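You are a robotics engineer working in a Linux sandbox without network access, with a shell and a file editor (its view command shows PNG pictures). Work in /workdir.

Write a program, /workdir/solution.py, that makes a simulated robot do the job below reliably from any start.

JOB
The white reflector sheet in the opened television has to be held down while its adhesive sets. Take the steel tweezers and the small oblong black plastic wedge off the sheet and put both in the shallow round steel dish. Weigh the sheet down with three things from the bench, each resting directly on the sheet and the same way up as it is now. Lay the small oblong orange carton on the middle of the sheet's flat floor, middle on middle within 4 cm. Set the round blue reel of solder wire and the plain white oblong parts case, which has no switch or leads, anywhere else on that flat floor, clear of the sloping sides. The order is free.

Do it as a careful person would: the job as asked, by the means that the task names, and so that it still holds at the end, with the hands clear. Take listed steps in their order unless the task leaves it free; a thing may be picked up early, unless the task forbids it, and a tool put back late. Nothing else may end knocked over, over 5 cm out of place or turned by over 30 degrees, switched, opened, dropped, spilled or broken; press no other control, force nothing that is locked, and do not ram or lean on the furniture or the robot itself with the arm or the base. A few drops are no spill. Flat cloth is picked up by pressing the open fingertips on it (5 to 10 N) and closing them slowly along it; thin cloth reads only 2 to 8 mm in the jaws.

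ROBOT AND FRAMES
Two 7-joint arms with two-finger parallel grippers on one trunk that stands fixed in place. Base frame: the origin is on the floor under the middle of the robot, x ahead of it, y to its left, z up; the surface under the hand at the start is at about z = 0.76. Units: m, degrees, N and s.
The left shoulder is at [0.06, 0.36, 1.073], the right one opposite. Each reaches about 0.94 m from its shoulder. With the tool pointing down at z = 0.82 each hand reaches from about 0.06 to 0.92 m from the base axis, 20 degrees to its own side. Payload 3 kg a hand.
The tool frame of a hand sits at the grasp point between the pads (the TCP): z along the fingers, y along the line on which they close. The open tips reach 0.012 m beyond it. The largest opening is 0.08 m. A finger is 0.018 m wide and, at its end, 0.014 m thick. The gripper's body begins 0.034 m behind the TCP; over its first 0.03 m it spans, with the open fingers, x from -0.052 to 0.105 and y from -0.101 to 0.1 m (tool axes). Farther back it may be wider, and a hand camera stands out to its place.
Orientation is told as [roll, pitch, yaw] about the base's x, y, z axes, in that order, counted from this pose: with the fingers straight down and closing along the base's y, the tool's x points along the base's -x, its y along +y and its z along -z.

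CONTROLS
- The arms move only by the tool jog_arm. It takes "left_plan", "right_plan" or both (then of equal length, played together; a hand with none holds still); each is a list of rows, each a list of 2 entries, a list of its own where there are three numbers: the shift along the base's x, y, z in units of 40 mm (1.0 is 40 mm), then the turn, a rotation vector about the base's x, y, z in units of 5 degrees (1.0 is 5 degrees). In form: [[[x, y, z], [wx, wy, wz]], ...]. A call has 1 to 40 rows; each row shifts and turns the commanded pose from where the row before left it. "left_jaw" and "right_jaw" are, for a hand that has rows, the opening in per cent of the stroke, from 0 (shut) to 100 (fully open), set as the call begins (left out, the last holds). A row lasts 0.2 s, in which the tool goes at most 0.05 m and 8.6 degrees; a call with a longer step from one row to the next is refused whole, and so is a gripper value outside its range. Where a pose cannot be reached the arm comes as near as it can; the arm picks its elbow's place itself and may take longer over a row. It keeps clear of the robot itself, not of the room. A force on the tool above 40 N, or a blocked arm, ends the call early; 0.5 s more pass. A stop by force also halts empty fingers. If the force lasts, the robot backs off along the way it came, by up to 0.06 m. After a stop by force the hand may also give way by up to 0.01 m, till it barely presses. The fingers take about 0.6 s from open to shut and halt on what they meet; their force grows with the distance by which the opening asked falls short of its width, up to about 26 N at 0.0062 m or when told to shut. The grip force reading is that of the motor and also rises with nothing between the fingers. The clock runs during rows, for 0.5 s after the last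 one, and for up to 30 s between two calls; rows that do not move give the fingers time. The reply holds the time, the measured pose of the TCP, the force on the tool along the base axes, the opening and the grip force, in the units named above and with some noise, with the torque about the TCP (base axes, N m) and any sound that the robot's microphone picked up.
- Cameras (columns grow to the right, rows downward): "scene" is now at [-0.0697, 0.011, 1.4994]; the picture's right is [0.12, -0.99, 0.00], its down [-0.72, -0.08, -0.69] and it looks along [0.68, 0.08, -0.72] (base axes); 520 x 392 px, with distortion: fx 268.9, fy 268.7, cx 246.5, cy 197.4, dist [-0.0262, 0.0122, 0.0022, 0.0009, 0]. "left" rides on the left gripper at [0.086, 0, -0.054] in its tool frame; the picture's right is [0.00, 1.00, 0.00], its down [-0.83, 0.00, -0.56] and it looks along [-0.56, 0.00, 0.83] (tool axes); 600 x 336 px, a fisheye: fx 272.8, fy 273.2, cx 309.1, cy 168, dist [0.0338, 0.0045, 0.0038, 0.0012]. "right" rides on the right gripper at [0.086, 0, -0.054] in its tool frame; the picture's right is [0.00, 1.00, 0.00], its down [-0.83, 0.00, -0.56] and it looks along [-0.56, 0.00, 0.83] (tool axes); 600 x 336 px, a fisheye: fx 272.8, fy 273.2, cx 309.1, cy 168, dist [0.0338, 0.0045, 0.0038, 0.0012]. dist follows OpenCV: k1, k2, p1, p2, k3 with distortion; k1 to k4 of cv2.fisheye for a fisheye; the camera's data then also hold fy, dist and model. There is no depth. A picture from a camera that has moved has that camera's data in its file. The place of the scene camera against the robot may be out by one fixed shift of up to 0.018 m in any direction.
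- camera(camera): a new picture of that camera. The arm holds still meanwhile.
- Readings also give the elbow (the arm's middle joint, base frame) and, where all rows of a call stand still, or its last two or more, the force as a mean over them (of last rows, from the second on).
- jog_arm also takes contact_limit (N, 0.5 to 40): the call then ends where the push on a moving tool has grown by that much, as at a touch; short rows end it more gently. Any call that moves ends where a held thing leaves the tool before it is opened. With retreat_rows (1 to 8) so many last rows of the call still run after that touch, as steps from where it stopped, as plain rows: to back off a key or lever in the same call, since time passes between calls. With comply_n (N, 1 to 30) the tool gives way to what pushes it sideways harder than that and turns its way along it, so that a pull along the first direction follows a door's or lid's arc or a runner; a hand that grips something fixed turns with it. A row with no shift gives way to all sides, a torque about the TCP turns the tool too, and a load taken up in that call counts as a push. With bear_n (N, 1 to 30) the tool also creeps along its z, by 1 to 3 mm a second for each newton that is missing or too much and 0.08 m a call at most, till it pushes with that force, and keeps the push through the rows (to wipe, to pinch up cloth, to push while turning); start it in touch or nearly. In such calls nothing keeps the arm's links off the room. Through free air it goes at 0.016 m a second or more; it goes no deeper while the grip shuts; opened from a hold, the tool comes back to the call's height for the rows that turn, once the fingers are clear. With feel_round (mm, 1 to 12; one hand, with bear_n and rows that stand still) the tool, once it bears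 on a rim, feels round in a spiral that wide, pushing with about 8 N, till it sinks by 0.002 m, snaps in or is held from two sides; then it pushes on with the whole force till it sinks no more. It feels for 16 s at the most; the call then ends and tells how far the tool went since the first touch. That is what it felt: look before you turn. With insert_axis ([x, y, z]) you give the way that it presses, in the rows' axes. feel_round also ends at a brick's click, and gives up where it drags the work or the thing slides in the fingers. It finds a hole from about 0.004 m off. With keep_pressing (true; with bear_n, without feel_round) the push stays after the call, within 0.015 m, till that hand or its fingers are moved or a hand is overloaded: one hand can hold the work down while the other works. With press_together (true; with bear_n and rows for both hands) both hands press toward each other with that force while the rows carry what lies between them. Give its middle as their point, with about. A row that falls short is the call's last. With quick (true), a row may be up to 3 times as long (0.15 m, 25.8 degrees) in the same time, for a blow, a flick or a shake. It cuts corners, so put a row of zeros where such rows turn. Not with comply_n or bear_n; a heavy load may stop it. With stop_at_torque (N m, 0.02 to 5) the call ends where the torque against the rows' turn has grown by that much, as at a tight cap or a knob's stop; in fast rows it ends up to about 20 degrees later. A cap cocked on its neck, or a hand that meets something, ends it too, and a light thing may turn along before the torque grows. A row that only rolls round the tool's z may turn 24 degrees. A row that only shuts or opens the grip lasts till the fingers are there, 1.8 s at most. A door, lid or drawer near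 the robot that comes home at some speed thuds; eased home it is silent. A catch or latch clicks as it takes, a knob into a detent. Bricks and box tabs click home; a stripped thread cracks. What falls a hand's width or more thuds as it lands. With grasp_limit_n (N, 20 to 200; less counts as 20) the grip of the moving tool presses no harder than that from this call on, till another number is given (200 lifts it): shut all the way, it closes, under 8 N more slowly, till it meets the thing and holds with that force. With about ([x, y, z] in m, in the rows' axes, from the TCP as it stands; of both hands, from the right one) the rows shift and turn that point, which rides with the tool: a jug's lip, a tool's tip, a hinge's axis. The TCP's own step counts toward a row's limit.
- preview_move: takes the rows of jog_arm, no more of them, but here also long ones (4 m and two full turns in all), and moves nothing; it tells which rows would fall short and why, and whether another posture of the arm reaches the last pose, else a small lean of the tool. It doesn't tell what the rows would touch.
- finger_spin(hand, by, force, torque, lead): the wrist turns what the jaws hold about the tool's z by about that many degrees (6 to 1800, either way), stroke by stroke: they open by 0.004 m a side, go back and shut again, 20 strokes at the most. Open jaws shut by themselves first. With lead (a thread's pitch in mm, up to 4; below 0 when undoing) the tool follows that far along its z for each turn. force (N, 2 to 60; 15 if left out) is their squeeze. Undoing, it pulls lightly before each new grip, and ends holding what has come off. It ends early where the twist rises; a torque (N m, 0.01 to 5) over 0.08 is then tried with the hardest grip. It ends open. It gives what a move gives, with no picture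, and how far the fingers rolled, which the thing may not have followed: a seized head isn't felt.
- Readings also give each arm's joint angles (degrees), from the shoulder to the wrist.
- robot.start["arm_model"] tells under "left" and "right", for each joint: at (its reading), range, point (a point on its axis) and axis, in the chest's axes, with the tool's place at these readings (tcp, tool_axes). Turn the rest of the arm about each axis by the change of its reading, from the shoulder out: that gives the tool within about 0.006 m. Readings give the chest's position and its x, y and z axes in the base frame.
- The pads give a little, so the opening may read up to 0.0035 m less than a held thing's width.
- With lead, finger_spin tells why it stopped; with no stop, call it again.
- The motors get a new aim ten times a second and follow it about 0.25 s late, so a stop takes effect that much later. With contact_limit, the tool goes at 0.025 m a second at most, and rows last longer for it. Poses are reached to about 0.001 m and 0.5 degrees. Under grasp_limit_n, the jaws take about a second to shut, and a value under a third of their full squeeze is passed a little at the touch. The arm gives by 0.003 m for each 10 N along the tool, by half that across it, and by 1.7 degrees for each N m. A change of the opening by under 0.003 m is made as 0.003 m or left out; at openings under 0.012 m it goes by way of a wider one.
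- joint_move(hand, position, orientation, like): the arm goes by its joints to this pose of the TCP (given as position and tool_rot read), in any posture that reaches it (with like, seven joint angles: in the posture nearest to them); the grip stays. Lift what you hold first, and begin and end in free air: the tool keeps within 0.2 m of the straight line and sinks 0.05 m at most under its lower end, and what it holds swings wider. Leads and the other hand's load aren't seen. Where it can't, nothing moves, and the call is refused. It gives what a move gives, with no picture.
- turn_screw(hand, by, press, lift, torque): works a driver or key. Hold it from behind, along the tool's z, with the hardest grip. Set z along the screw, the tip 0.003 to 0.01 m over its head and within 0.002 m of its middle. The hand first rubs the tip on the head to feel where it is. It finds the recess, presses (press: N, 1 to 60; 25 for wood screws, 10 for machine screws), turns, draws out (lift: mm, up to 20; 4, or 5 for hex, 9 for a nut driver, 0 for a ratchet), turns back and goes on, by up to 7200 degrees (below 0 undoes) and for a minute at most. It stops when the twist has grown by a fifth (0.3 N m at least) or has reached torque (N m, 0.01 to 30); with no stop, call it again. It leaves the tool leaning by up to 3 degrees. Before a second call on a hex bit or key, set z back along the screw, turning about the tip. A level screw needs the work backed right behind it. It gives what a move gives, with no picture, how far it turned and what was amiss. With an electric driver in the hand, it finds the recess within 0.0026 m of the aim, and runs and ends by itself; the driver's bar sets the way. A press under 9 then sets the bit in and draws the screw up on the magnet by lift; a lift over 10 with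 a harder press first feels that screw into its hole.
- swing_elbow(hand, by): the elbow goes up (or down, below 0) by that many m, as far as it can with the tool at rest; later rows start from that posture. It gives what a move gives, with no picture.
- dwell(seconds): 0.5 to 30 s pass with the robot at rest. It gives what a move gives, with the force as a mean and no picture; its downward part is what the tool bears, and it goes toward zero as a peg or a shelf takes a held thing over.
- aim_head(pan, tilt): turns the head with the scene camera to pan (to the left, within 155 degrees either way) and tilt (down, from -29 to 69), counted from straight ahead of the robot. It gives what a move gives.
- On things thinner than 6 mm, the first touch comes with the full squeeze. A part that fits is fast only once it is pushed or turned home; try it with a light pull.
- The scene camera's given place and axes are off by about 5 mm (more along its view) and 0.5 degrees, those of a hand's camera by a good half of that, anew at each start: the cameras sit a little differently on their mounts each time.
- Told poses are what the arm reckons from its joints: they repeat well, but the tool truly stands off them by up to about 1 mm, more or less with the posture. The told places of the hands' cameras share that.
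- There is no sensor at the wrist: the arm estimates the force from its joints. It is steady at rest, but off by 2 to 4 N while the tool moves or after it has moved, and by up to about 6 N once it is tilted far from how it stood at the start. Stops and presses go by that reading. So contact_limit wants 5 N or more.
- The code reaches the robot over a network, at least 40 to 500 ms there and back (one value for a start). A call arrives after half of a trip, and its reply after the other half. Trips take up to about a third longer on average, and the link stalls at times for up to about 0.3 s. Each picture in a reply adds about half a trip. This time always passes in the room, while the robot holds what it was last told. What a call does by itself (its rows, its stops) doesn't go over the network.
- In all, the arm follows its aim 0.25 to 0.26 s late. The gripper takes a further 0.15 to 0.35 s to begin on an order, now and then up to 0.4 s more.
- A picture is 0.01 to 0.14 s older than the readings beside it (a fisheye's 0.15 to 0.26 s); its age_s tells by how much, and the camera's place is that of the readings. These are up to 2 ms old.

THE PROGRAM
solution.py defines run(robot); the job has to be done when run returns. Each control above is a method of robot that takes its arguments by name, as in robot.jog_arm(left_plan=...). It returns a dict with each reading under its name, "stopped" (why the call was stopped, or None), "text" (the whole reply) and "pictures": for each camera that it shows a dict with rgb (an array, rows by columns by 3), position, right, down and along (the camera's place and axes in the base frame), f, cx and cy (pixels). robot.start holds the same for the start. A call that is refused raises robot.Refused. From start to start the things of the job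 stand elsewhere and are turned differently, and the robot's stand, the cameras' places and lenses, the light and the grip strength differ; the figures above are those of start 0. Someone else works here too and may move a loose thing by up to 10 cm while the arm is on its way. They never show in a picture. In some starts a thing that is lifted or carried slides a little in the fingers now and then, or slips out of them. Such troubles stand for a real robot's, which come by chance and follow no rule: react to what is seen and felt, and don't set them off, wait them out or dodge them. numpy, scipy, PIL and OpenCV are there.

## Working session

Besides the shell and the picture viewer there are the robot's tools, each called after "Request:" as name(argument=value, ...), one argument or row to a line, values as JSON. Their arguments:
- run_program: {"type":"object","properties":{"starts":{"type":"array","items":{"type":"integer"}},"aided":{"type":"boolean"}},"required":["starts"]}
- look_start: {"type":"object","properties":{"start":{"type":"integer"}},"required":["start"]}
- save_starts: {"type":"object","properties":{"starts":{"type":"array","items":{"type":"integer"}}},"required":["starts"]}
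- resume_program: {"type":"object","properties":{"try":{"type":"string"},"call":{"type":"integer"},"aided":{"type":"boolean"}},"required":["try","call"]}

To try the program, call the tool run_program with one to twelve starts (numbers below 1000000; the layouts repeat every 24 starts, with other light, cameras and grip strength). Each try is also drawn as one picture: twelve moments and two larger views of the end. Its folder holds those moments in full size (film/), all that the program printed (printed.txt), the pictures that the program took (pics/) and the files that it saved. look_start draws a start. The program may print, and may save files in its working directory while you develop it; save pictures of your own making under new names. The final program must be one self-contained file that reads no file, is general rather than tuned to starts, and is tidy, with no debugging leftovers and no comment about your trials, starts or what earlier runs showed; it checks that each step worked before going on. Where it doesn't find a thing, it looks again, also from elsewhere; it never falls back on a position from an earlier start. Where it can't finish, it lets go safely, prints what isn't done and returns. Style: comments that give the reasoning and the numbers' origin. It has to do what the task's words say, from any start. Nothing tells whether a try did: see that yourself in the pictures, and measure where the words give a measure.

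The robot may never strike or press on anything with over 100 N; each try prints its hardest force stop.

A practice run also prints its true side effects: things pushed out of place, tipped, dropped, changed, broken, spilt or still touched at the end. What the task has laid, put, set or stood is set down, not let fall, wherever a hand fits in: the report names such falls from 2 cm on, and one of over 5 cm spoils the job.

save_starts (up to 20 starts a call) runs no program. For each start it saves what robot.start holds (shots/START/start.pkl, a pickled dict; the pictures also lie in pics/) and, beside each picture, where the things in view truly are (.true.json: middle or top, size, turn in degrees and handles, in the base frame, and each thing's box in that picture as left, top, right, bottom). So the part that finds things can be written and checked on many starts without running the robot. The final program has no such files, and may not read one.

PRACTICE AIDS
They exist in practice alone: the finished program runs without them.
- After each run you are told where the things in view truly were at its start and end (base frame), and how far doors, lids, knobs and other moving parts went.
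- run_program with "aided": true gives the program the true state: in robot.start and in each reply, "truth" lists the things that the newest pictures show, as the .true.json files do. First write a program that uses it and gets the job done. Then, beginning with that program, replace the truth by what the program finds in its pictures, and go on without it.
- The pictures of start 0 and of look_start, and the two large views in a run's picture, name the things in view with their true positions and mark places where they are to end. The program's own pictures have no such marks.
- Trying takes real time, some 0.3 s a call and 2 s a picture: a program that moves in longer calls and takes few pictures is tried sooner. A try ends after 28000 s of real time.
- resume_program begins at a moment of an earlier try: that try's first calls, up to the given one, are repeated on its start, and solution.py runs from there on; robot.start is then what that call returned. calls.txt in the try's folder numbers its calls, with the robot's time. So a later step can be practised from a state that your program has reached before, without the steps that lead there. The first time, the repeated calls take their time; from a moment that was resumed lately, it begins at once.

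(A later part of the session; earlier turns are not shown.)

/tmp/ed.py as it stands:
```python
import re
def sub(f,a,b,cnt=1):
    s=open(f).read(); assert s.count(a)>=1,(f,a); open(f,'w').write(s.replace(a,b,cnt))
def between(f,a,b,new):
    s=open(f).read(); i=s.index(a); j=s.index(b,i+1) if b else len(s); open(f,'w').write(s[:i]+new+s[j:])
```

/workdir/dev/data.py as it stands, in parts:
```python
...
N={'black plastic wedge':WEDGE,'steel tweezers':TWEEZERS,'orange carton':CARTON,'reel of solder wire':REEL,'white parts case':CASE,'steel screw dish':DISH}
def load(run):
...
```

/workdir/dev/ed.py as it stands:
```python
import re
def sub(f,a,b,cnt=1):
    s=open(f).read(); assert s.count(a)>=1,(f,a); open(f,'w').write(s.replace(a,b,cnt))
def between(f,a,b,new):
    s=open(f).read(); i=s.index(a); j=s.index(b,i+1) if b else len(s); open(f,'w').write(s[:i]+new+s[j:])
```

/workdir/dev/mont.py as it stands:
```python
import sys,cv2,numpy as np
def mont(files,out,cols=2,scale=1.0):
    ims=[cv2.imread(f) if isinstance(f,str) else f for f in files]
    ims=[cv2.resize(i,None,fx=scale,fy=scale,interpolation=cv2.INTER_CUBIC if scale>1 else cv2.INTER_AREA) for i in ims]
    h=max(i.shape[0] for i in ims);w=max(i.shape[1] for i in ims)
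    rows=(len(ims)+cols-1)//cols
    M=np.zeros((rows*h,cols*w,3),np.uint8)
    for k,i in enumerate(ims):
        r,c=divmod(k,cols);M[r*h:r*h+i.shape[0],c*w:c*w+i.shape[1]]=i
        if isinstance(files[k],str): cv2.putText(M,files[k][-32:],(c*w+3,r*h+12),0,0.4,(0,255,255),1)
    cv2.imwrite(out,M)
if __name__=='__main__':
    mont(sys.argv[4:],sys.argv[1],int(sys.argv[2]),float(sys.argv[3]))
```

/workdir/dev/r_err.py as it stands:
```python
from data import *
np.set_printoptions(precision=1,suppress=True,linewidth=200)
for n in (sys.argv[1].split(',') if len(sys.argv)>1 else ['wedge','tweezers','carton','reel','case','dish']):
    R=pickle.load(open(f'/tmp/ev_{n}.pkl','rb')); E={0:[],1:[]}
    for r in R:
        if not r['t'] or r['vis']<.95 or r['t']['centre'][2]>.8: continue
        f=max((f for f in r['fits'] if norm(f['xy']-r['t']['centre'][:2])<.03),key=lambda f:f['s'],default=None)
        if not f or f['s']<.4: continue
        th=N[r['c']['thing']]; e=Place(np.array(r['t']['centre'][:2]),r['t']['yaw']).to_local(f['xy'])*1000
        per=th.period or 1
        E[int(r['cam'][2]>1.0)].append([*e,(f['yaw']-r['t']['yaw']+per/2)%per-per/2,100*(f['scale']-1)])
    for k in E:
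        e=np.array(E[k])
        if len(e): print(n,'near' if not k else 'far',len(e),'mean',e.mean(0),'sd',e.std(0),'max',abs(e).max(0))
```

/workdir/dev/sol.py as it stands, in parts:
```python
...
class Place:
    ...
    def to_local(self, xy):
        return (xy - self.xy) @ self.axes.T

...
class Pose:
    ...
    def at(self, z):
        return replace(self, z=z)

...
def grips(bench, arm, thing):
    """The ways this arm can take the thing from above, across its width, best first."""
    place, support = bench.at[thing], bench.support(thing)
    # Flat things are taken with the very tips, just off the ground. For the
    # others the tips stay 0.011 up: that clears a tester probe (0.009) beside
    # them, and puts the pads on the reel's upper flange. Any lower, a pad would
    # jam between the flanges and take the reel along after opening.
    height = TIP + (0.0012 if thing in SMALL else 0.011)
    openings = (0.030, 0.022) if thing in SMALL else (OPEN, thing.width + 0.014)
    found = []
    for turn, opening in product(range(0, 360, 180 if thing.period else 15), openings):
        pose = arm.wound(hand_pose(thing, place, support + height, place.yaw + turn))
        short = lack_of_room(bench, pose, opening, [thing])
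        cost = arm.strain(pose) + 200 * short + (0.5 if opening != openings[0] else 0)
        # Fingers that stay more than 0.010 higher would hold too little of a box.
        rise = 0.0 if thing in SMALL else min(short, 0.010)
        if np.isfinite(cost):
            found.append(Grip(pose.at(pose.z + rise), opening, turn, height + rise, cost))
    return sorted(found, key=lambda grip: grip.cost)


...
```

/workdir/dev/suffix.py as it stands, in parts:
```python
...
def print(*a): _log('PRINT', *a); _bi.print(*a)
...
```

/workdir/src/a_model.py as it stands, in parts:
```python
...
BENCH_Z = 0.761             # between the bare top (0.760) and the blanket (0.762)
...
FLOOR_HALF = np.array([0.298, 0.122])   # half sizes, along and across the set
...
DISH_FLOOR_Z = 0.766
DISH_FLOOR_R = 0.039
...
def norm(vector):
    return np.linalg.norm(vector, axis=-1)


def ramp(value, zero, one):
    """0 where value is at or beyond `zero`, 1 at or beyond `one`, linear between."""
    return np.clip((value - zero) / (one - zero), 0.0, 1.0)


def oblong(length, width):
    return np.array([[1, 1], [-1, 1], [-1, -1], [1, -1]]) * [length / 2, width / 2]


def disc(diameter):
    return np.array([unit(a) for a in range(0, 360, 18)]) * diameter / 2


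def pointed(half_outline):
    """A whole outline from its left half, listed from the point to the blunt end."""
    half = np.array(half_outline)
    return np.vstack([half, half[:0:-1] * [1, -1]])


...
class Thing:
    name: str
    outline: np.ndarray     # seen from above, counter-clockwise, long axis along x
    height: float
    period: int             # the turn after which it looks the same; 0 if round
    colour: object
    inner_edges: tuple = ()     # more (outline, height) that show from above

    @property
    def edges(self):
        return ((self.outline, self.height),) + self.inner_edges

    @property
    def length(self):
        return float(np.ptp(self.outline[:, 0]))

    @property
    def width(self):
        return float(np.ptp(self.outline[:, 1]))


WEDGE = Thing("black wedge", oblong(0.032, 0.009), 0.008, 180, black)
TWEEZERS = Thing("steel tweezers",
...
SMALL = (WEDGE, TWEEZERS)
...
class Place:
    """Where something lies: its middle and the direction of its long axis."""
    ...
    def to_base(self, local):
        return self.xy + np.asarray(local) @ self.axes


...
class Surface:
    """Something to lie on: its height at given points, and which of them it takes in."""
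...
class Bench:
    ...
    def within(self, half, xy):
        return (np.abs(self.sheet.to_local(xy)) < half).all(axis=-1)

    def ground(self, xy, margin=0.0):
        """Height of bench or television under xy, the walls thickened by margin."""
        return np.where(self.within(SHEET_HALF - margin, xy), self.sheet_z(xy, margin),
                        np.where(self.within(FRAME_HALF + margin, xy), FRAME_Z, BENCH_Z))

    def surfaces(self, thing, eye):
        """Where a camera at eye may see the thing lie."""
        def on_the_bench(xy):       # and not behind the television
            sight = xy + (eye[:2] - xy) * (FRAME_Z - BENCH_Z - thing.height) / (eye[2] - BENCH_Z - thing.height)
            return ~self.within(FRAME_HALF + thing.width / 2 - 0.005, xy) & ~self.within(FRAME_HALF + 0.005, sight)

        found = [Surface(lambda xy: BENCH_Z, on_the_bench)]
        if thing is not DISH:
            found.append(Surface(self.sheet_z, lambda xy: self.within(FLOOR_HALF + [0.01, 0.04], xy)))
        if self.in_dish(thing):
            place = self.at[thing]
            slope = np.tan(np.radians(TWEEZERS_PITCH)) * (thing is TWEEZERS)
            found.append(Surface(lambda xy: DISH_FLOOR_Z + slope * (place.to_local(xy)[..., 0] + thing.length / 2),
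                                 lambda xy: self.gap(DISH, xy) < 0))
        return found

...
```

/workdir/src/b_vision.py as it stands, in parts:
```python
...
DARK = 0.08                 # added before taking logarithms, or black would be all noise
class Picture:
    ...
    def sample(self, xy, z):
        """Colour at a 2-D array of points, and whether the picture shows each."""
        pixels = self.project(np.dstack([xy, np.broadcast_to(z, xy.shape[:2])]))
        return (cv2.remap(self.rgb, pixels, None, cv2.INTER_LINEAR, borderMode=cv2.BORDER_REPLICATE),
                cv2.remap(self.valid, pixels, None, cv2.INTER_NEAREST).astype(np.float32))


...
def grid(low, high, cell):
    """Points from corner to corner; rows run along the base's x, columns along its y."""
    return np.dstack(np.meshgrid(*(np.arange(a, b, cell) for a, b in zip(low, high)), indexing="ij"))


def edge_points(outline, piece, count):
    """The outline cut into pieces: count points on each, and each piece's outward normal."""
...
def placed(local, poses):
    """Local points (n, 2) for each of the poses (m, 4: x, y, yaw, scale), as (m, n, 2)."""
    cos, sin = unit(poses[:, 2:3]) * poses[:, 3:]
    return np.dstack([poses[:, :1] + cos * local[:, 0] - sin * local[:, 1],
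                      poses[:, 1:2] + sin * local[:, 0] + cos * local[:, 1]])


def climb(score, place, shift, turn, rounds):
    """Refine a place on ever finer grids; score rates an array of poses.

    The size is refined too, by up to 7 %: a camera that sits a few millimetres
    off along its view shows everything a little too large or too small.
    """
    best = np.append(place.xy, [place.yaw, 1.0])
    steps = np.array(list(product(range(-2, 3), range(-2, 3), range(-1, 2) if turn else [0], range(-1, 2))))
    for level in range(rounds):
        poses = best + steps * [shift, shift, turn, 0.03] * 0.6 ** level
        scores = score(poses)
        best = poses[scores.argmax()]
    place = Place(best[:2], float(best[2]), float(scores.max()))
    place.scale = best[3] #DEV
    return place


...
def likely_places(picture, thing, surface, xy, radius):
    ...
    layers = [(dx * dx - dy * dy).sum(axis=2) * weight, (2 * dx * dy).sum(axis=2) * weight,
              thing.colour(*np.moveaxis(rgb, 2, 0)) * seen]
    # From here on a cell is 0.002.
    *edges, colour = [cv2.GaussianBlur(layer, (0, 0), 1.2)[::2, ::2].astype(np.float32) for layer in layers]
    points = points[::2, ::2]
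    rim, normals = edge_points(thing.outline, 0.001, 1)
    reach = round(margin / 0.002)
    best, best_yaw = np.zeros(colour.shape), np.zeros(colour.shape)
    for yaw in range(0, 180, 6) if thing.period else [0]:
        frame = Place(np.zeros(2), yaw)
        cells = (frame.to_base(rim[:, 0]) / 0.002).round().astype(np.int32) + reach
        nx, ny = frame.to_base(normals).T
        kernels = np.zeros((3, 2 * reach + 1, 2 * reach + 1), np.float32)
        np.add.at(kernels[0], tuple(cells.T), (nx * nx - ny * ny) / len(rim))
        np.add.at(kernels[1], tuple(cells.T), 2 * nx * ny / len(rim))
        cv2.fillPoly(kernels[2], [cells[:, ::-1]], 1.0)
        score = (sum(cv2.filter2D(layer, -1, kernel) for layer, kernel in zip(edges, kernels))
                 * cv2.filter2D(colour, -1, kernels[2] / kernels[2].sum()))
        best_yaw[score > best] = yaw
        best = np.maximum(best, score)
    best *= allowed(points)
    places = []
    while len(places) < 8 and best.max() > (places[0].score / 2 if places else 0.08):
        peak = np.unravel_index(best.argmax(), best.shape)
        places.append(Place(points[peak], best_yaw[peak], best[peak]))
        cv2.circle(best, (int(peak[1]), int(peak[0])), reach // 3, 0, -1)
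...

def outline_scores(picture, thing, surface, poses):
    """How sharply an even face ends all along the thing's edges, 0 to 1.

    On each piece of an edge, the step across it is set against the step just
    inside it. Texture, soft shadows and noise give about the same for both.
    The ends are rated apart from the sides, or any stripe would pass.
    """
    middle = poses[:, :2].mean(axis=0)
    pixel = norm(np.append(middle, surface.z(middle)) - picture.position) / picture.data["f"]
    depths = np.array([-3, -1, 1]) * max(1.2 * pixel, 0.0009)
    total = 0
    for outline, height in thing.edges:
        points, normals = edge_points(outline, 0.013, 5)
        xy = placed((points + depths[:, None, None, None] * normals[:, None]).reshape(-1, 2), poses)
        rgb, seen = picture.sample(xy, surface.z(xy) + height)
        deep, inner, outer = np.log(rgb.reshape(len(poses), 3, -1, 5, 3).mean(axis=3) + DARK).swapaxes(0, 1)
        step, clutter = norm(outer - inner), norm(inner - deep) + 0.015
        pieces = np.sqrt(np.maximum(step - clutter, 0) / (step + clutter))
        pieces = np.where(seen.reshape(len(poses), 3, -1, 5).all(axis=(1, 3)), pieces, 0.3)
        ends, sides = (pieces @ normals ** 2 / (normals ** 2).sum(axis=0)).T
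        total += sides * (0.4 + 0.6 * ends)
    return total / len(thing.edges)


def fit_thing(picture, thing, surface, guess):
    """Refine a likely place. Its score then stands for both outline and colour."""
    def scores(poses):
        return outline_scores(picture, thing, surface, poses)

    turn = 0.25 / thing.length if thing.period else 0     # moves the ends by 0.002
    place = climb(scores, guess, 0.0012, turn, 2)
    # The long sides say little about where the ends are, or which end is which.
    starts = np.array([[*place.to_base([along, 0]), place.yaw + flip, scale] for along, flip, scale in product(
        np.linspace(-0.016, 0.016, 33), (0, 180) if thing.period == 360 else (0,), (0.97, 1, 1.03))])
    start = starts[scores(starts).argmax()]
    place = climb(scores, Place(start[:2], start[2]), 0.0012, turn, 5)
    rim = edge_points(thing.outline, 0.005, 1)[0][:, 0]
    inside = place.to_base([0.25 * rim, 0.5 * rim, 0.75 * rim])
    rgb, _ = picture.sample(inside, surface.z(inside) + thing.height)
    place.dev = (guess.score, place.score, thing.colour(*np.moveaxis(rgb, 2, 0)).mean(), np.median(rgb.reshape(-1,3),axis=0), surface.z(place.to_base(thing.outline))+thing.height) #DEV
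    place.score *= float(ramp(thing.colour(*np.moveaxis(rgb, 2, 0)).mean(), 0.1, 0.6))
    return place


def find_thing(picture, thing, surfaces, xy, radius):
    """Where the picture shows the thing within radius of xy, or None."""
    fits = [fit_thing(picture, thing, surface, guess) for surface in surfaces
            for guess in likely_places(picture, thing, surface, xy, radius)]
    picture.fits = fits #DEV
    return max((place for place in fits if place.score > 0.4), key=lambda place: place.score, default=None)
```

View /tmp/m.png

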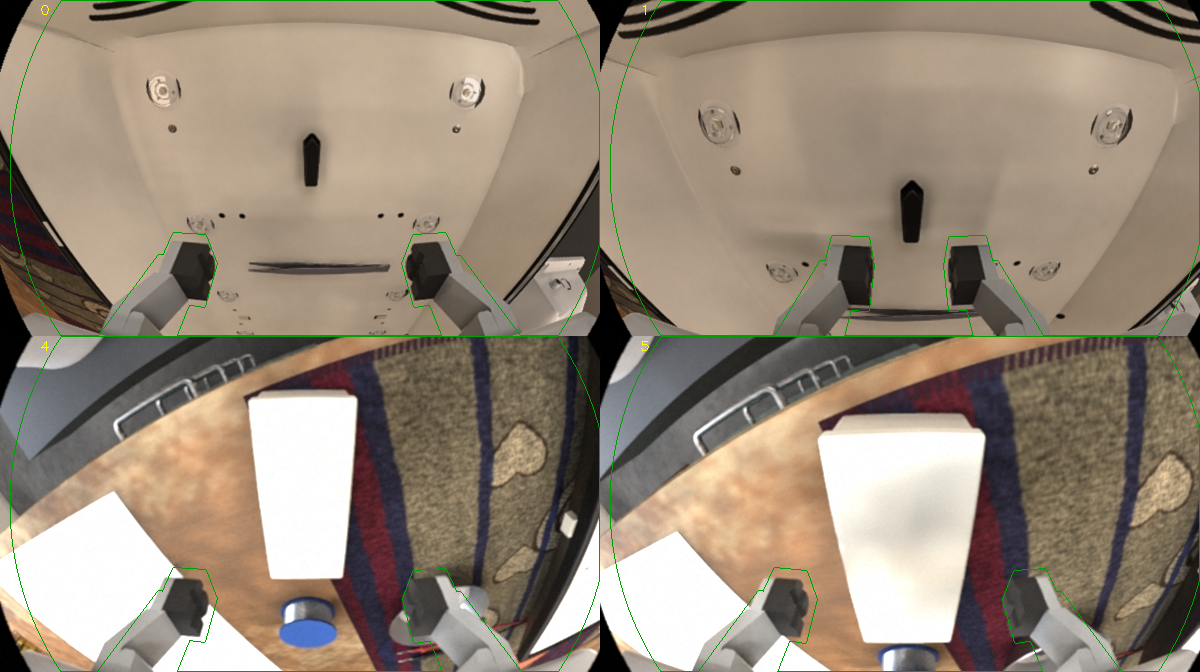

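```bash
cd /workdir && cat > src/colours.py <<'E'
# How much a pixel looks like each material, 0 to 1. The channels come scaled so
# that the sheet reads 1, which takes out most of the light's and the camera's
# cast. The limits are wide, as an overexposed camera shows no true white.

def orange(r, g, b):
    # A glint adds to all channels alike, so only their differences count. On the
    # way from red (0) to yellow (1) the carton lies at 0.25 and the wood at 0.45.
    hue = (g - b) / np.maximum(r - b, 0.01)
    return ramp(hue, 0.40, 0.33) * ramp(hue, 0.03, 0.12) * ramp(r - b, 0.15, 0.27)


def blue(r, g, b):
    # Flange: r/b 0.3 at b 0.7, paler where it shines. The blanket's stripes stay under b 0.3.
    return ramp(r / b, 0.80, 0.65) * ramp(b, 0.25, 0.40)


def grey(r, g, b):
    return ramp(np.abs(r - b) / g, 0.50, 0.35)


def white(r, g, b):
    return grey(r, g, b) * ramp(g, 0.40, 0.55)


def steel(r, g, b):
    # It mirrors the room, from 0.2 up. The black tester probe, as large as the tweezers, reads 0.1.
    return grey(r, g, b) * ramp(g, 0.13, 0.22)


def black(r, g, b):
    # 0.1 as a rule, but up to 0.5 where it shines.
    return ramp(g, 0.75, 0.50) * ramp(np.abs(r - b), 0.18, 0.10)
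E
cat > /tmp/e.py <<'E'
import sys; sys.path.insert(0,'dev')
from ed import *
f='src/a_model.py'
sub(f,'''    colour: object
''','''    colour: object
    faint: float            # a step in brightness below this share is no edge of it
''')
between(f,'WEDGE = Thing','SMALL = ','''WEDGE = Thing("black wedge", oblong(0.031, 0.009), 0.008, 180, black, 0.15)
TWEEZERS = Thing("steel tweezers",
                 pointed([[0.0635, 0], [0.036, 0.004], [0.015, 0.005], [-0.0625, 0.0043]]),
                 0.005, 360, steel, 0.03)
CARTON = Thing("orange carton", oblong(0.110, 0.040), 0.026, 180, orange, 0.05)
REEL = Thing("reel of solder wire", disc(0.053), 0.026, 0, blue, 0.05)
CASE = Thing("white parts case", oblong(0.118, 0.049), 0.029, 180, white, 0.015)
DISH = Thing("steel dish", disc(0.103), 0.024, 0, steel, 0.03,
             ((disc(2 * DISH_FLOOR_R), DISH_FLOOR_Z - BENCH_Z),))
''')
sub(f,'''        found = [Surface(lambda xy: BENCH_Z, on_the_bench)]
        if thing is not DISH:
''','''        found = []
        # The small things begin on the sheet; the bench has too much that is like them.
        if thing not in SMALL or (thing in self.at and not self.within(FLOOR_HALF, self.at[thing].xy)):
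            found.append(Surface(lambda xy: BENCH_Z, on_the_bench))
        if thing is not DISH:
''')
f='src/b_vision.py'
sub(f,'''    The size is refined too, by up to 7 %: a camera that sits a few millimetres
    off along its view shows everything a little too large or too small.
''','''    The size is refined too, by up to 3 %: from close by, a thing that lies
    0.003 higher than reckoned looks that much larger.
''')
sub(f,"[shift, shift, turn, 0.03]","[shift, shift, turn, 0.013]")
sub(f,"for yaw in range(0, 180, 6) if thing.period else [0]:","for yaw in range(0, max(thing.period, 1), 6):")
sub(f,"* cv2.filter2D(colour, -1, kernels[2] / kernels[2].sum()))","* ramp(cv2.filter2D(colour, -1, kernels[2] / kernels[2].sum()), 0.0, 0.7))")
sub(f,'''        xy = placed((points + depths[:, None, None, None] * normals[:, None]).reshape(-1, 2), poses)
''','''        local = points + depths[:, None, None, None] * normals[:, None]
        local[..., 1] *= local[..., 1] * points[..., 1] > 0     # in a thin point, no deeper than its middle
        xy = placed(local.reshape(-1, 2), poses)
''')
sub(f,"norm(inner - deep) + 0.015","norm(inner - deep) + thing.faint")
between(f,"    turn = 0.25 / thing.length","def find_thing",'''    turn = 0.25 / thing.length if thing.period else 0     # moves the ends by 0.002
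    place = climb(scores, guess, 0.0012, turn, 3)
    # The long sides say little about where the ends are, or which end is which.
    starts = np.array([[*place.to_base([along, 0]), place.yaw + flip, 1] for along, flip in product(
        np.linspace(-0.25, 0.25, 61) * thing.length, (0, 180) if thing.period == 360 else (0,))])
    start = starts[scores(starts).argmax()]
    place = climb(scores, Place(start[:2], start[2]), 0.0012, turn, 5)

    rim = edge_points(thing.outline, 0.003, 1)[0][:, 0]
    inside = place.to_base([part * rim for part in (0.15, 0.35, 0.55, 0.75)])
    rgb, seen = picture.sample(inside, surface.z(inside) + thing.height)
    outline = place.score #DEV
    place.score *= float(ramp((thing.colour(*np.moveaxis(rgb, 2, 0)) * seen).mean(), 0.1, 0.6))
    marks = (np.abs(np.diff(np.log(rgb.mean(axis=2)), axis=0)) * seen[1:] * seen[:-1]).mean()
    place.dev = (guess.score, outline, marks, np.median(rgb.reshape(-1,3),axis=0), surface.z(place.to_base(thing.outline))+thing.height) #DEV
    return place


''')
E
python3 /tmp/e.py; python3 build.py lib; time python3 dev/t_find.py all; echo; python3 dev/r_err.py;  python3 dev/r_find.py all 3
python3 - <<'E'
import pickle,numpy as np
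R=pickle.load(open('/tmp/ev_case.pkl','rb'));T=[];F=[]
for r in R:
    for f in r['fits']:
        if f['s']>.35: (T if r['t'] and np.linalg.norm(f['xy']-r['t']['centre'][:2])<.04 else F).append((round(float(f['dev'][2]),3),round(f['s'],2)))
print(sorted(T)[-8:]); print(sorted(F)[:20])
E
```

```text
wedge near 31 mean [-1.5  0.2 -0.5 -0.3] sd [1.6 0.7 1.7 2.2] max [4.4 1.9 4.8 3. ]
wedge far 15 mean [ 1.3 -0.4  1.1  1.5] sd [2.3 1.7 3.6 1.9] max [ 8.3  5.1 10.8  3. ]
tweezers near 28 mean [ 1.   0.4  0.4 -0.5] sd [5.3 2.  1.5 1.8] max [14.6  6.4  4.5  3. ]
tweezers far 11 mean [-1.5 -1.9 -0.8 -2.4] sd [1.6 1.  0.9 1.2] max [3.4 3.5 2.8 3. ]
carton near 49 mean [ 1.1  0.5 -0.2 -0.2] sd [1.5 1.3 0.3 1.5] max [3.9 4.2 0.8 3. ]
carton far 15 mean [ 0.2  0.1 -0.2 -0.4] sd [2.2 3.4 0.4 1.2] max [3.9 9.7 1.  3. ]
reel near 48 mean [0.1 0.4 0.  0.8] sd [0.7 0.9 0.  0.6] max [1.7 2.1 0.  1.9]
reel far 9 mean [ 0.  -0.8  0.  -1. ] sd [1.4 1.4 0.  0.8] max [2.2 4.4 0.  3. ]
case near 33 mean [ 0.5 -0.2  0.  -0.8] sd [1.2 1.2 0.5 1.6] max [2.5 2.5 1.1 3. ]
case far 10 mean [ 1.2 -0.4  0.1 -0.6] sd [1.8 2.8 0.5 1.3] max [4.7 5.5 1.  2.7]
dish near 42 mean [ 0.1 -0.3  0.  -0.4] sd [0.8 1.4 0.  0.6] max [1.6 3.3 0.  1.5]
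dish far 8 mean [1.8 0.5 0.  0.2] sd [2.2 1.5 0.  0.8] max [4.9 3.  0.  1.3]
wedge 53 true pct [0.19 0.24 0.39 0.62] false [0.34 0.43 0.5 ] time 0.7
   T 007_start2 27 0.19 [0.46 0.31 0.2 ] [0.63 0.64 0.67]
   T 008_start0 1 0.19 [0.38 0.51 0.08] [0.67 0.68 0.73]
   T 007_start2 35 0.21 [0.47 0.33 0.23] [0.65 0.65 0.68]
   F 008_start3 3 0.50 [0.68 0.5  0.05] [0.44 0.43 0.46]
   F 007_start11 1 0.43 [0.49 0.43 0.03] [0.55 0.56 0.62]
   F 007_start2 19 0.43 [0.54 0.43 0.13] [0.19 0.19 0.19]
tweezers 38 true pct [0.42 0.57 0.73 0.8 ] false [0.36 0.44 0.5 ] time 2.1
   T 007_start2 8 0.42 [0.69 0.42 0.05] [0.97 0.99 1.15]
   T 008_start0 10 0.51 [0.52 0.51 0.14] [0.39 0.39 0.4 ]
   T 008_start0 9 0.58 [0.57 0.58 0.04] [0.93 0.94 1.03]
   F 007_start2 1 0.50 [0.61 0.5  0.02] [0.75 0.74 0.73]
   F 008_start7 1 0.45 [0.55 0.45 0.02] [0.78 0.78 0.75]
   F 008_start7 3 0.44 [0.5  0.44 0.01] [0.77 0.74 0.71]
carton 59 true pct [0.52 0.59 0.64 0.76] false [0.24 0.29 0.3 ] time 1.9
   T 008_start3 17 0.52 [0.82 0.52 0.05] [0.49 0.24 0.15]
   T 008_start11 20 0.57 [0.25 0.82 0.1 ] [1.17 0.98 0.96]
   T 007_start2 29 0.59 [0.91 0.59 0.04] [0.66 0.33 0.2 ]
   F 008_start12 3 0.30 [0.15 0.3  0.08] [0.75 0.38 0.24]
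   F 008_start3 2 0.24 [0.4  0.3  0.06] [0.37 0.22 0.16]
   F 008_start3 1 0.11 [0.13 0.36 0.2 ] [0.26 0.24 0.22]
reel 56 true pct [0.68 0.72 0.74 0.76] false [0.11 0.11 0.11] time 0.4
   T 011_start1w 10 0.68 [0.9  0.68 0.03] [0.18 0.31 0.58]
   T 008_start15 3 0.70 [0.92 0.7  0.02] [0.32 0.43 0.68]
   T 008_start15 13 0.72 [0.84 0.72 0.04] [0.17 0.3  0.57]
   F 008_start3 2 0.11 [0.09 0.14 0.05] [0.35 0.37 0.49]
case 42 true pct [0.   0.53 0.8  0.93] false [0.39 0.5  0.84] time 3.4
   T 011_start6w 6 0.00 None
   T 008_start3 24 0.51 [0.36 0.51 0.03] [0.76 0.73 0.69]
   T 008_start12 26 0.53 [0.43 0.53 0.02] [0.67 0.66 0.65]
   F 008_start3 2 0.84 [0.75 0.84 0.04] [0.77 0.71 0.67]
   F 008_start3 1 0.53 [0.35 0.54 0.21] [0.58 0.52 0.41]
   F 007_start2 1 0.52 [0.39 0.52 0.01] [0.99 0.99 0.97]
dish 48 true pct [0.46 0.51 0.59 0.65] false [0.28 0.32 0.35] time 0.8
   T 008_start11 7 0.46 [0.74 0.46 0.14] [0.42 0.41 0.4 ]
   T 007_start11 7 0.50 [0.74 0.5  0.22] [0.41 0.4  0.39]
   T 008_start3 7 0.50 [0.73 0.5  0.14] [0.36 0.35 0.34]
   F 008_start0 4 0.35 [0.36 0.37 0.5 ] [0.27 0.24 0.21]
   F 008_start7 4 0.33 [0.25 0.33 0.2 ] [0.33 0.29 0.23]
   F 008_start11 4 0.32 [0.29 0.32 0.5 ] [0.34 0.3  0.24]
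[(0.054, 0.92), (0.054, 0.93), (0.054, 0.93), (0.06, 0.91), (0.06, 0.91), (0.061, 0.91), (0.096, 0.48), (0.109, 0.65)]
[(0.004, 0.35), (0.005, 0.36), (0.006, 0.35), (0.006, 0.35), (0.007, 0.4), (0.008, 0.37), (0.009, 0.36), (0.01, 0.36), (0.01, 0.37), (0.01, 0.37), (0.01, 0.42), (0.011, 0.35), (0.011, 0.35), (0.011, 0.35), (0.011, 0.35), (0.011, 0.36), (0.011, 0.41), (0.012, 0.37), (0.012, 0.37), (0.013, 0.36)]
real	2m41.005s
user	5m11.295s
sys	0m3.611s
```

View /tmp/m.png

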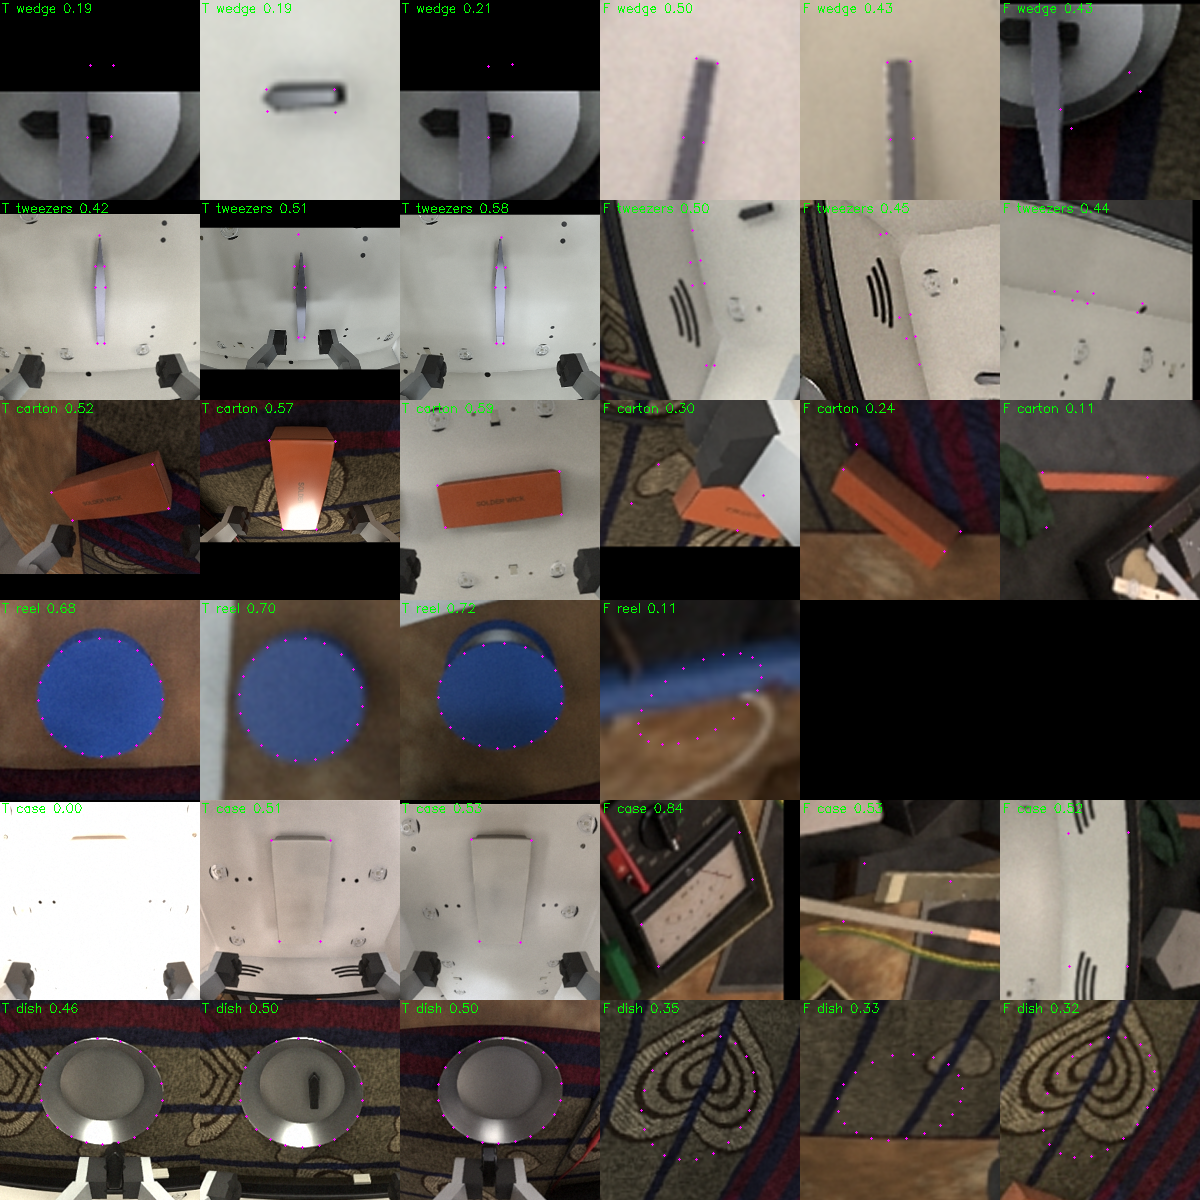

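```bash
cd /workdir && cat > dev/r_rect.py <<'E'
from data import *
from mont import mont
n=sys.argv[1]; R=pickle.load(open(f'/tmp/ev_{n}.pkl','rb')); ims=[]; cache={}
half=dict(tweezers=(.08,.014,.0005),wedge=(.028,.014,.0004))[n]
for r in R:
    if not r['t'] or r['vis']<.9 or r['t']['centre'][2]>.8: continue
    if r['run'] not in cache: cache={r['run']:load('runs/'+r['run'])[0]}
    q=cache[r['run']][r['c']['pic']]; t=r['t']; T=Place(np.array(t['centre'][:2]),t['yaw']); th=N[r['c']['thing']]
    f=max((f for f in r['fits'] if norm(f['xy']-T.xy)<.03),key=lambda f:f['s'],default=None)
    g=grid([-half[0],-half[1]],half[:2],half[2]); z=t['centre'][2]+.004+(g[...,0]*np.tan(np.radians(t['tilt'])) if n=='tweezers' else 0)
    im=np.ascontiguousarray(np.clip(q.sample(T.to_base(g),z)[0]*220,0,255).astype('u1').swapaxes(0,1)[...,::-1])
    if f:
        for p in (T.to_local(Place(f['xy'],f['yaw']).to_base(th.outline))+half[:2])/half[2]: cv2.circle(im,tuple(p.round().astype(int).tolist()),1,(255,0,255),-1)
    cv2.putText(im,f"{r['run'][9:]}/{r['c']['pic']} {f['s'] if f else 0:.2f}",(2,10),0,.35,(0,0,255),1); ims.append(im)
mont(ims,'/tmp/m.png',4 if n=='tweezers' else 9,1)
E
python3 dev/r_rect.py tweezers; cp /tmp/m.png /tmp/m1.png; python3 dev/r_rect.py wedge
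```

```text
(no output)
```

View /tmp/m1.png

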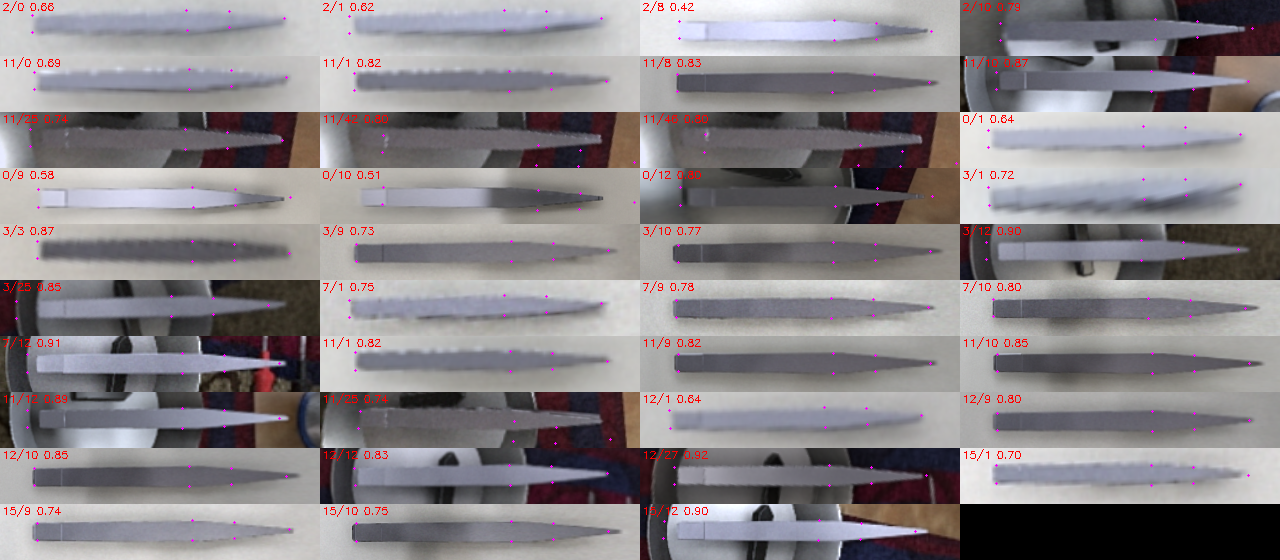

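View /tmp/m.png

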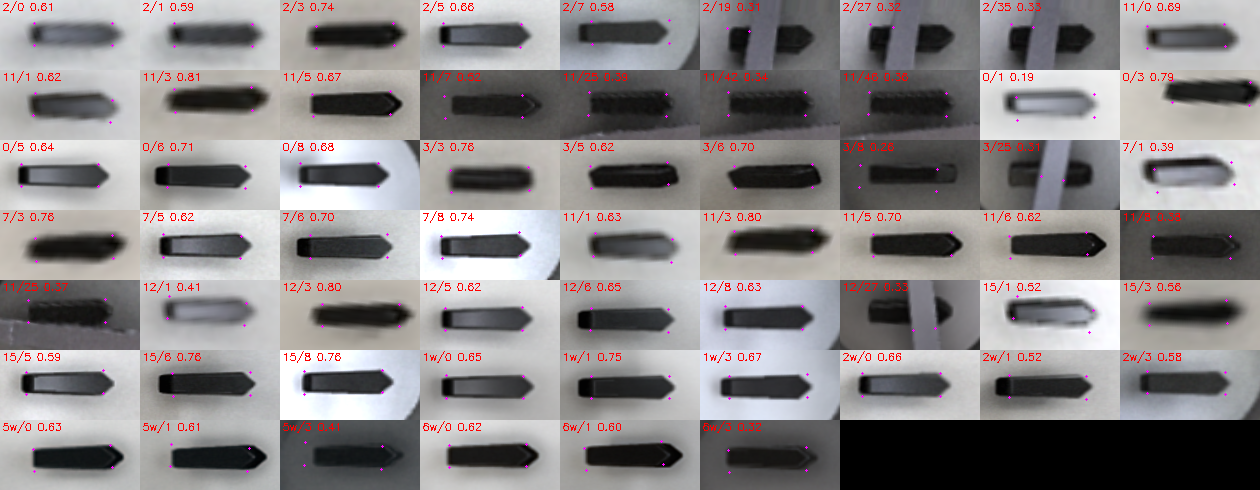

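```bash
cd /workdir && cat > /tmp/e.py <<'E'
import sys; sys.path.insert(0,'dev')
from ed import *
f='src/a_model.py'
sub(f,'oblong(0.031, 0.009), 0.008, 180, black, 0.15','oblong(0.032, 0.009), 0.008, 180, black, 0.07')
sub(f,'180, orange, 0.05','180, orange, 0.03')
sub(f,'0, blue, 0.05','0, blue, 0.03')
sub(f,'0, steel, 0.03,','0, steel, 0.015,')
sub('src/colours.py','''    # 0.1 as a rule, but up to 0.5 where it shines.
    return ramp(g, 0.75, 0.50)''','''    # 0.1 as a rule, but up to 0.7 where it shines.
    return ramp(g, 0.85, 0.60)''')
f='src/b_vision.py'
between(f,'def outline_scores','def fit_thing','''def outline_scores(picture, thing, surface, poses):
    """How sharply an even face ends all along the thing's edges, 0 to 1.

    On each piece of an edge, the step across it is set against the step just
    beside it. Texture, soft shadows and noise give about the same for both. The
    even face is the thing's own; for the small, shiny ones it is the ground.
    Each end is rated apart from the sides, or part of any stripe would pass.
    """
    middle = poses[:, :2].mean(axis=0)
    pixel = norm(np.append(middle, surface.z(middle)) - picture.position) / picture.data["f"]
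    depths = np.array([3, 1, -1]) * max(1.2 * pixel, 0.0009) * (1 if thing in SMALL else -1)
    total = 0
    for outline, height in thing.edges:
        points, normals = edge_points(outline, 0.013, 5)
        xy = placed((points + depths[:, None, None, None] * normals[:, None]).reshape(-1, 2), poses)
        rgb, seen = picture.sample(xy, surface.z(xy) + height)
        face, brink, beyond = np.log(rgb.reshape(len(poses), 3, -1, 5, 3).mean(axis=3) + DARK).swapaxes(0, 1)
        step, clutter = norm(beyond - brink), norm(brink - face) + thing.faint
        pieces = np.sqrt(np.maximum(step - clutter, 0) / (step + clutter))
        pieces = np.where(seen.reshape(len(poses), 3, -1, 5).all(axis=(1, 3)), pieces, 0.3)
        facing = np.column_stack([np.abs(normals[:, 1]), np.maximum(normals[:, :1] * [1, -1], 0)])
        sides, front, back = (pieces @ facing / facing.sum(axis=0)).T
        total += sides * (0.6 + 0.4 * front) * (0.6 + 0.4 * back)
    return total / len(thing.edges)


def face_score(picture, thing, surface, place):
    """How well the top of a thing at place has its colour, 0 to 1."""
    half = np.array([thing.length, thing.width]) * 0.36     # within the outline, even a round one
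    inside = place.to_base(grid(-half, half, 0.001))
    rgb, seen = picture.sample(inside, surface.z(inside) + thing.height)
    score = ramp((thing.colour(*np.moveaxis(rgb, 2, 0)) * seen).mean(), 0.1, 0.6)
    light = np.log(rgb.mean(axis=2))
    marks = (cv2.GaussianBlur(light, (0, 0), 3.0) - cv2.GaussianBlur(light, (0, 0), 1.0)) * cv2.erode(seen, np.ones((9, 9)))
    place.dev = (0, place.score, np.percentile(marks, 97), np.median(rgb.reshape(-1,3),axis=0), surface.z(place.to_base(thing.outline))+thing.height) #DEV
    return float(score)


''')
between(f,'''
    rim = edge_points(thing.outline, 0.003, 1)[0][:, 0]''','def find_thing','''    place.score *= face_score(picture, thing, surface, place)
    return place


''')
E
python3 /tmp/e.py; python3 build.py lib; python3 dev/t_find.py all; echo; python3 dev/r_err.py | grep near;  python3 dev/r_find.py all 3
cat > dev/r_marks.py <<'E'
import pickle,numpy as np
R=pickle.load(open('/tmp/ev_case.pkl','rb'));T=[];F=[]
for r in R:
    for f in r['fits']:
        if f['s']>.4: (T if r['t'] and np.linalg.norm(f['xy']-r['t']['centre'][:2])<.04 else F).append((round(f['s'],2),round(float(f['dev'][2]),3)))
print(sorted(T,key=lambda x:x[1])[-8:]); print(sorted(F)[-20:])
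E
python3 dev/r_marks.py
```

```text
wedge near 41 mean [-0.8  0.5 -3.9  1.1] sd [ 4.1  4.9 25.5  1.4] max [14.3 20.9 83.6  3. ]
tweezers near 25 mean [ 3.8 -0.5 -0.1  1.4] sd [4.6 0.6 0.6 1.4] max [14.   1.7  1.2  3. ]
carton near 49 mean [ 1.   0.5 -0.2 -0.3] sd [1.5 1.3 0.3 1.5] max [4.  4.1 1.1 3. ]
reel near 48 mean [0.1 0.3 0.  0.5] sd [0.8 0.9 0.  0.6] max [1.8 2.1 0.  1.7]
case near 33 mean [ 0.5 -0.2  0.  -0.7] sd [1.1 1.1 0.5 1.6] max [2.5 2.5 1.3 3. ]
dish near 42 mean [ 0.  -0.4  0.  -0.6] sd [0.8 1.4 0.  0.5] max [1.6 3.2 0.  1.6]
wedge 53 true pct [0.   0.33 0.63 0.68] false [0.47 0.65 0.7 ] time 0.7
   T 007_start2 35 0.00 None
   T 008_start12 27 0.00 None
   T 008_start3 25 0.26 [0.   0.26 0.01] [0.68 0.69 0.77]
   F 007_start2 0 0.70 [0.   0.7  0.31] [0.47 0.46 0.45]
   F 008_start0 6 0.69 [0.   0.69 0.57] [0.36 0.35 0.34]
   F 008_start15 1 0.68 [0.   0.68 0.99] [0.36 0.35 0.33]
tweezers 38 true pct [0.29 0.38 0.46 0.57] false [0.25 0.33 0.36] time 2.1
   T 007_start2 8 0.29 [0.   0.29 0.05] [0.95 0.97 1.12]
   T 008_start0 1 0.37 [0.   0.37 0.03] [0.8  0.82 0.91]
   T 008_start0 9 0.38 [0.   0.38 0.05] [0.91 0.92 1.01]
   F 008_start15 1 0.36 [0.   0.36 0.65] [1.03 1.02 1.  ]
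   F 008_start7 3 0.33 [0.   0.33 0.02] [0.77 0.74 0.71]
   F 008_start0 1 0.33 [0.   0.33 0.39] [0.86 0.85 0.83]
carton 59 true pct [0.55 0.62 0.66 0.78] false [0.2  0.27 0.29] time 1.9
   T 008_start3 17 0.55 [0.   0.55 0.07] [0.49 0.24 0.15]
   T 008_start3 4 0.61 [0.   0.61 0.05] [0.68 0.34 0.2 ]
   T 007_start2 29 0.62 [0.   0.62 0.06] [0.66 0.33 0.2 ]
   F 008_start12 3 0.29 [0.   0.29 0.09] [0.72 0.38 0.24]
   F 008_start3 1 0.12 [0.   0.35 0.18] [0.26 0.24 0.22]
reel 56 true pct [0.73 0.75 0.78 0.79] false [0.14 0.14 0.14] time 0.4
   T 011_start1w 10 0.73 [0.   0.73 0.02] [0.18 0.31 0.59]
   T 008_start15 3 0.73 [0.   0.73 0.01] [0.32 0.43 0.68]
   T 008_start11 3 0.74 [0.   0.74 0.02] [0.24 0.37 0.66]
   F 008_start3 2 0.14 [0.   0.15 0.08] [0.32 0.37 0.49]
case 42 true pct [0.   0.47 0.77 0.92] false [0.35 0.46 0.82] time 3.4
   T 011_start6w 6 0.00 None
   T 008_start3 24 0.43 [0.   0.43 0.01] [0.76 0.73 0.69]
   T 008_start12 26 0.47 [0.   0.47 0.01] [0.67 0.66 0.65]
   F 008_start3 2 0.82 [0.   0.82 0.08] [0.77 0.7  0.66]
   F 008_start15 1 0.48 [0.   0.48 0.15] [1.16 1.16 1.16]
   F 008_start0 1 0.48 [0.   0.48 0.28] [0.96 0.94 0.91]
dish 48 true pct [0.49 0.55 0.61 0.67] false [0.29 0.32 0.36] time 0.8
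   T 008_start11 7 0.49 [0.   0.49 0.11] [0.42 0.41 0.4 ]
   T 008_start3 7 0.52 [0.   0.52 0.12] [0.36 0.35 0.35]
   T 011_start6w 2 0.54 [0.   0.54 0.12] [0.39 0.38 0.38]
   F 008_start0 4 0.36 [0.   0.36 0.43] [0.31 0.27 0.22]
   F 008_start7 4 0.33 [0.   0.33 0.15] [0.33 0.3  0.23]
   F 008_start15 1 0.32 [0.   0.32 0.33] [0.37 0.34 0.29]
[(0.9, 0.017), (0.9, 0.017), (0.9, 0.017), (0.94, 0.018), (0.94, 0.018), (0.94, 0.018), (0.42, 0.067), (0.48, 0.151)]
[(0.41, 0.288), (0.41, 0.291), (0.42, 0.097), (0.42, 0.234), (0.42, 0.332), (0.42, 0.336), (0.43, 0.009), (0.43, 0.011), (0.43, 0.176), (0.43, 0.178), (0.43, 0.244), (0.43, 0.596), (0.44, 0.493), (0.44, 0.498), (0.46, 0.108), (0.46, 0.401), (0.47, 0.354), (0.48, 0.281), (0.68, 0.074), (0.82, 0.081)]
```

```bash
cd /workdir && cat > /tmp/e.py <<'E'
import sys; sys.path.insert(0,'dev')
from ed import *
f='src/b_vision.py'
sub(f,'''    beside it. Texture, soft shadows and noise give about the same for both. The
    even face is the thing's own; for the small, shiny ones it is the ground.
''','''    inside it. Texture, soft shadows and noise give about the same for both.
''')
sub(f,"np.array([3, 1, -1]) * max(1.2 * pixel, 0.0009) * (1 if thing in SMALL else -1)","np.array([-3, -1, 1]) * max(1.2 * pixel, 0.0009)")
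sub(f,'''        xy = placed((points + depths[:, None, None, None] * normals[:, None]).reshape(-1, 2), poses)
''','''        local = points + depths[:, None, None, None] * normals[:, None]
        local[..., 1] *= local[..., 1] * points[..., 1] > 0     # in a thin point, no deeper than its middle
        xy = placed(local.reshape(-1, 2), poses)
''')
sub(f,"face, brink, beyond =","deep, inner, outer =")
sub(f,"norm(beyond - brink), norm(brink - face)","norm(outer - inner), norm(inner - deep)")
between(f,"    light = np.log(rgb.mean(axis=2))\n","    return float(score)",'''    if thing is CASE:
        # It is plain: fine lines stay under 2 %, against 8 % and more on a meter's dial or the tester.
        light = np.log(rgb.mean(axis=2))
        lines = cv2.GaussianBlur(light, (0, 0), 3.0) - cv2.GaussianBlur(light, (0, 0), 1.0)
        score *= ramp(np.percentile(lines * cv2.erode(seen, np.ones((9, 9))), 97), 0.07, 0.035)
    place.dev = (0, place.score, score, np.median(rgb.reshape(-1,3),axis=0), surface.z(place.to_base(thing.outline))+thing.height) #DEV
''')
E
python3 /tmp/e.py; python3 build.py lib; python3 dev/t_find.py wedge,tweezers,case; echo; python3 dev/r_err.py wedge,tweezers| grep near;  python3 dev/r_find.py wedge,tweezers,case 4
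```

```text
wedge near 39 mean [-1.7 -0.4 -4.5 -0.4] sd [ 3.3  5.1 25.8  1.6] max [13.2 21.3 83.8  3. ]
tweezers near 28 mean [ 0.2  0.1  0.2 -0.2] sd [3.5 1.6 1.2 1.8] max [13.3  6.3  4.3  3. ]
wedge 53 true pct [0.   0.31 0.51 0.7 ] false [0.4  0.48 0.53] time 0.8
   T 007_start2 35 0.00 None
   T 007_start2 27 0.29 [0.   0.31 0.94] [0.61 0.61 0.64]
   T 007_start2 19 0.30 [0.  0.3 1. ] [0.36 0.37 0.38]
   T 008_start12 27 0.31 [0.   0.31 1.  ] [0.53 0.52 0.56]
   F 008_start12 27 0.53 [0.   0.53 1.  ] [0.69 0.68 0.73]
   F 007_start2 35 0.52 [0.   0.52 1.  ] [0.23 0.23 0.23]
   F 008_start3 5 0.51 [0.   0.51 1.  ] [0.36 0.35 0.37]
   F 008_start3 3 0.49 [0.   0.49 1.  ] [0.43 0.43 0.47]
tweezers 38 true pct [0.45 0.57 0.68 0.77] false [0.32 0.41 0.46] time 2.1
   T 007_start2 8 0.45 [0.   0.45 1.  ] [0.95 0.97 1.13]
   T 008_start0 10 0.57 [0.   0.57 1.  ] [0.72 0.72 0.78]
   T 007_start2 1 0.57 [0.   0.57 1.  ] [0.78 0.8  0.9 ]
   T 008_start0 9 0.57 [0.   0.57 1.  ] [0.91 0.92 1.01]
   F 007_start2 1 0.46 [0.   0.46 1.  ] [0.76 0.75 0.75]
   F 008_start7 1 0.43 [0.   0.43 1.  ] [0.79 0.78 0.76]
   F 007_start2 0 0.42 [0.   0.42 1.  ] [0.74 0.73 0.73]
   F 008_start12 1 0.39 [0.   0.39 1.  ] [0.72 0.71 0.69]
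case 42 true pct [0.   0.47 0.77 0.92] false [0.32 0.38 0.43] time 3.3
   T 011_start6w 6 0.00 None
   T 008_start3 24 0.43 [0.   0.43 1.  ] [0.76 0.73 0.69]
   T 008_start12 26 0.47 [0.   0.47 1.  ] [0.67 0.66 0.65]
   T 011_start2w 6 0.50 [0.  0.5 1. ] [0.77 0.75 0.74]
   F 008_start11 2 0.43 [0.   0.43 1.  ] [0.96 0.97 0.96]
   F 007_start2 1 0.40 [0.  0.4 1. ] [0.99 0.98 0.96]
   F 008_start0 3 0.39 [0.   0.39 1.  ] [0.89 0.87 0.83]
   F 007_start11 3 0.39 [0.   0.39 1.  ] [0.9  0.88 0.84]
```

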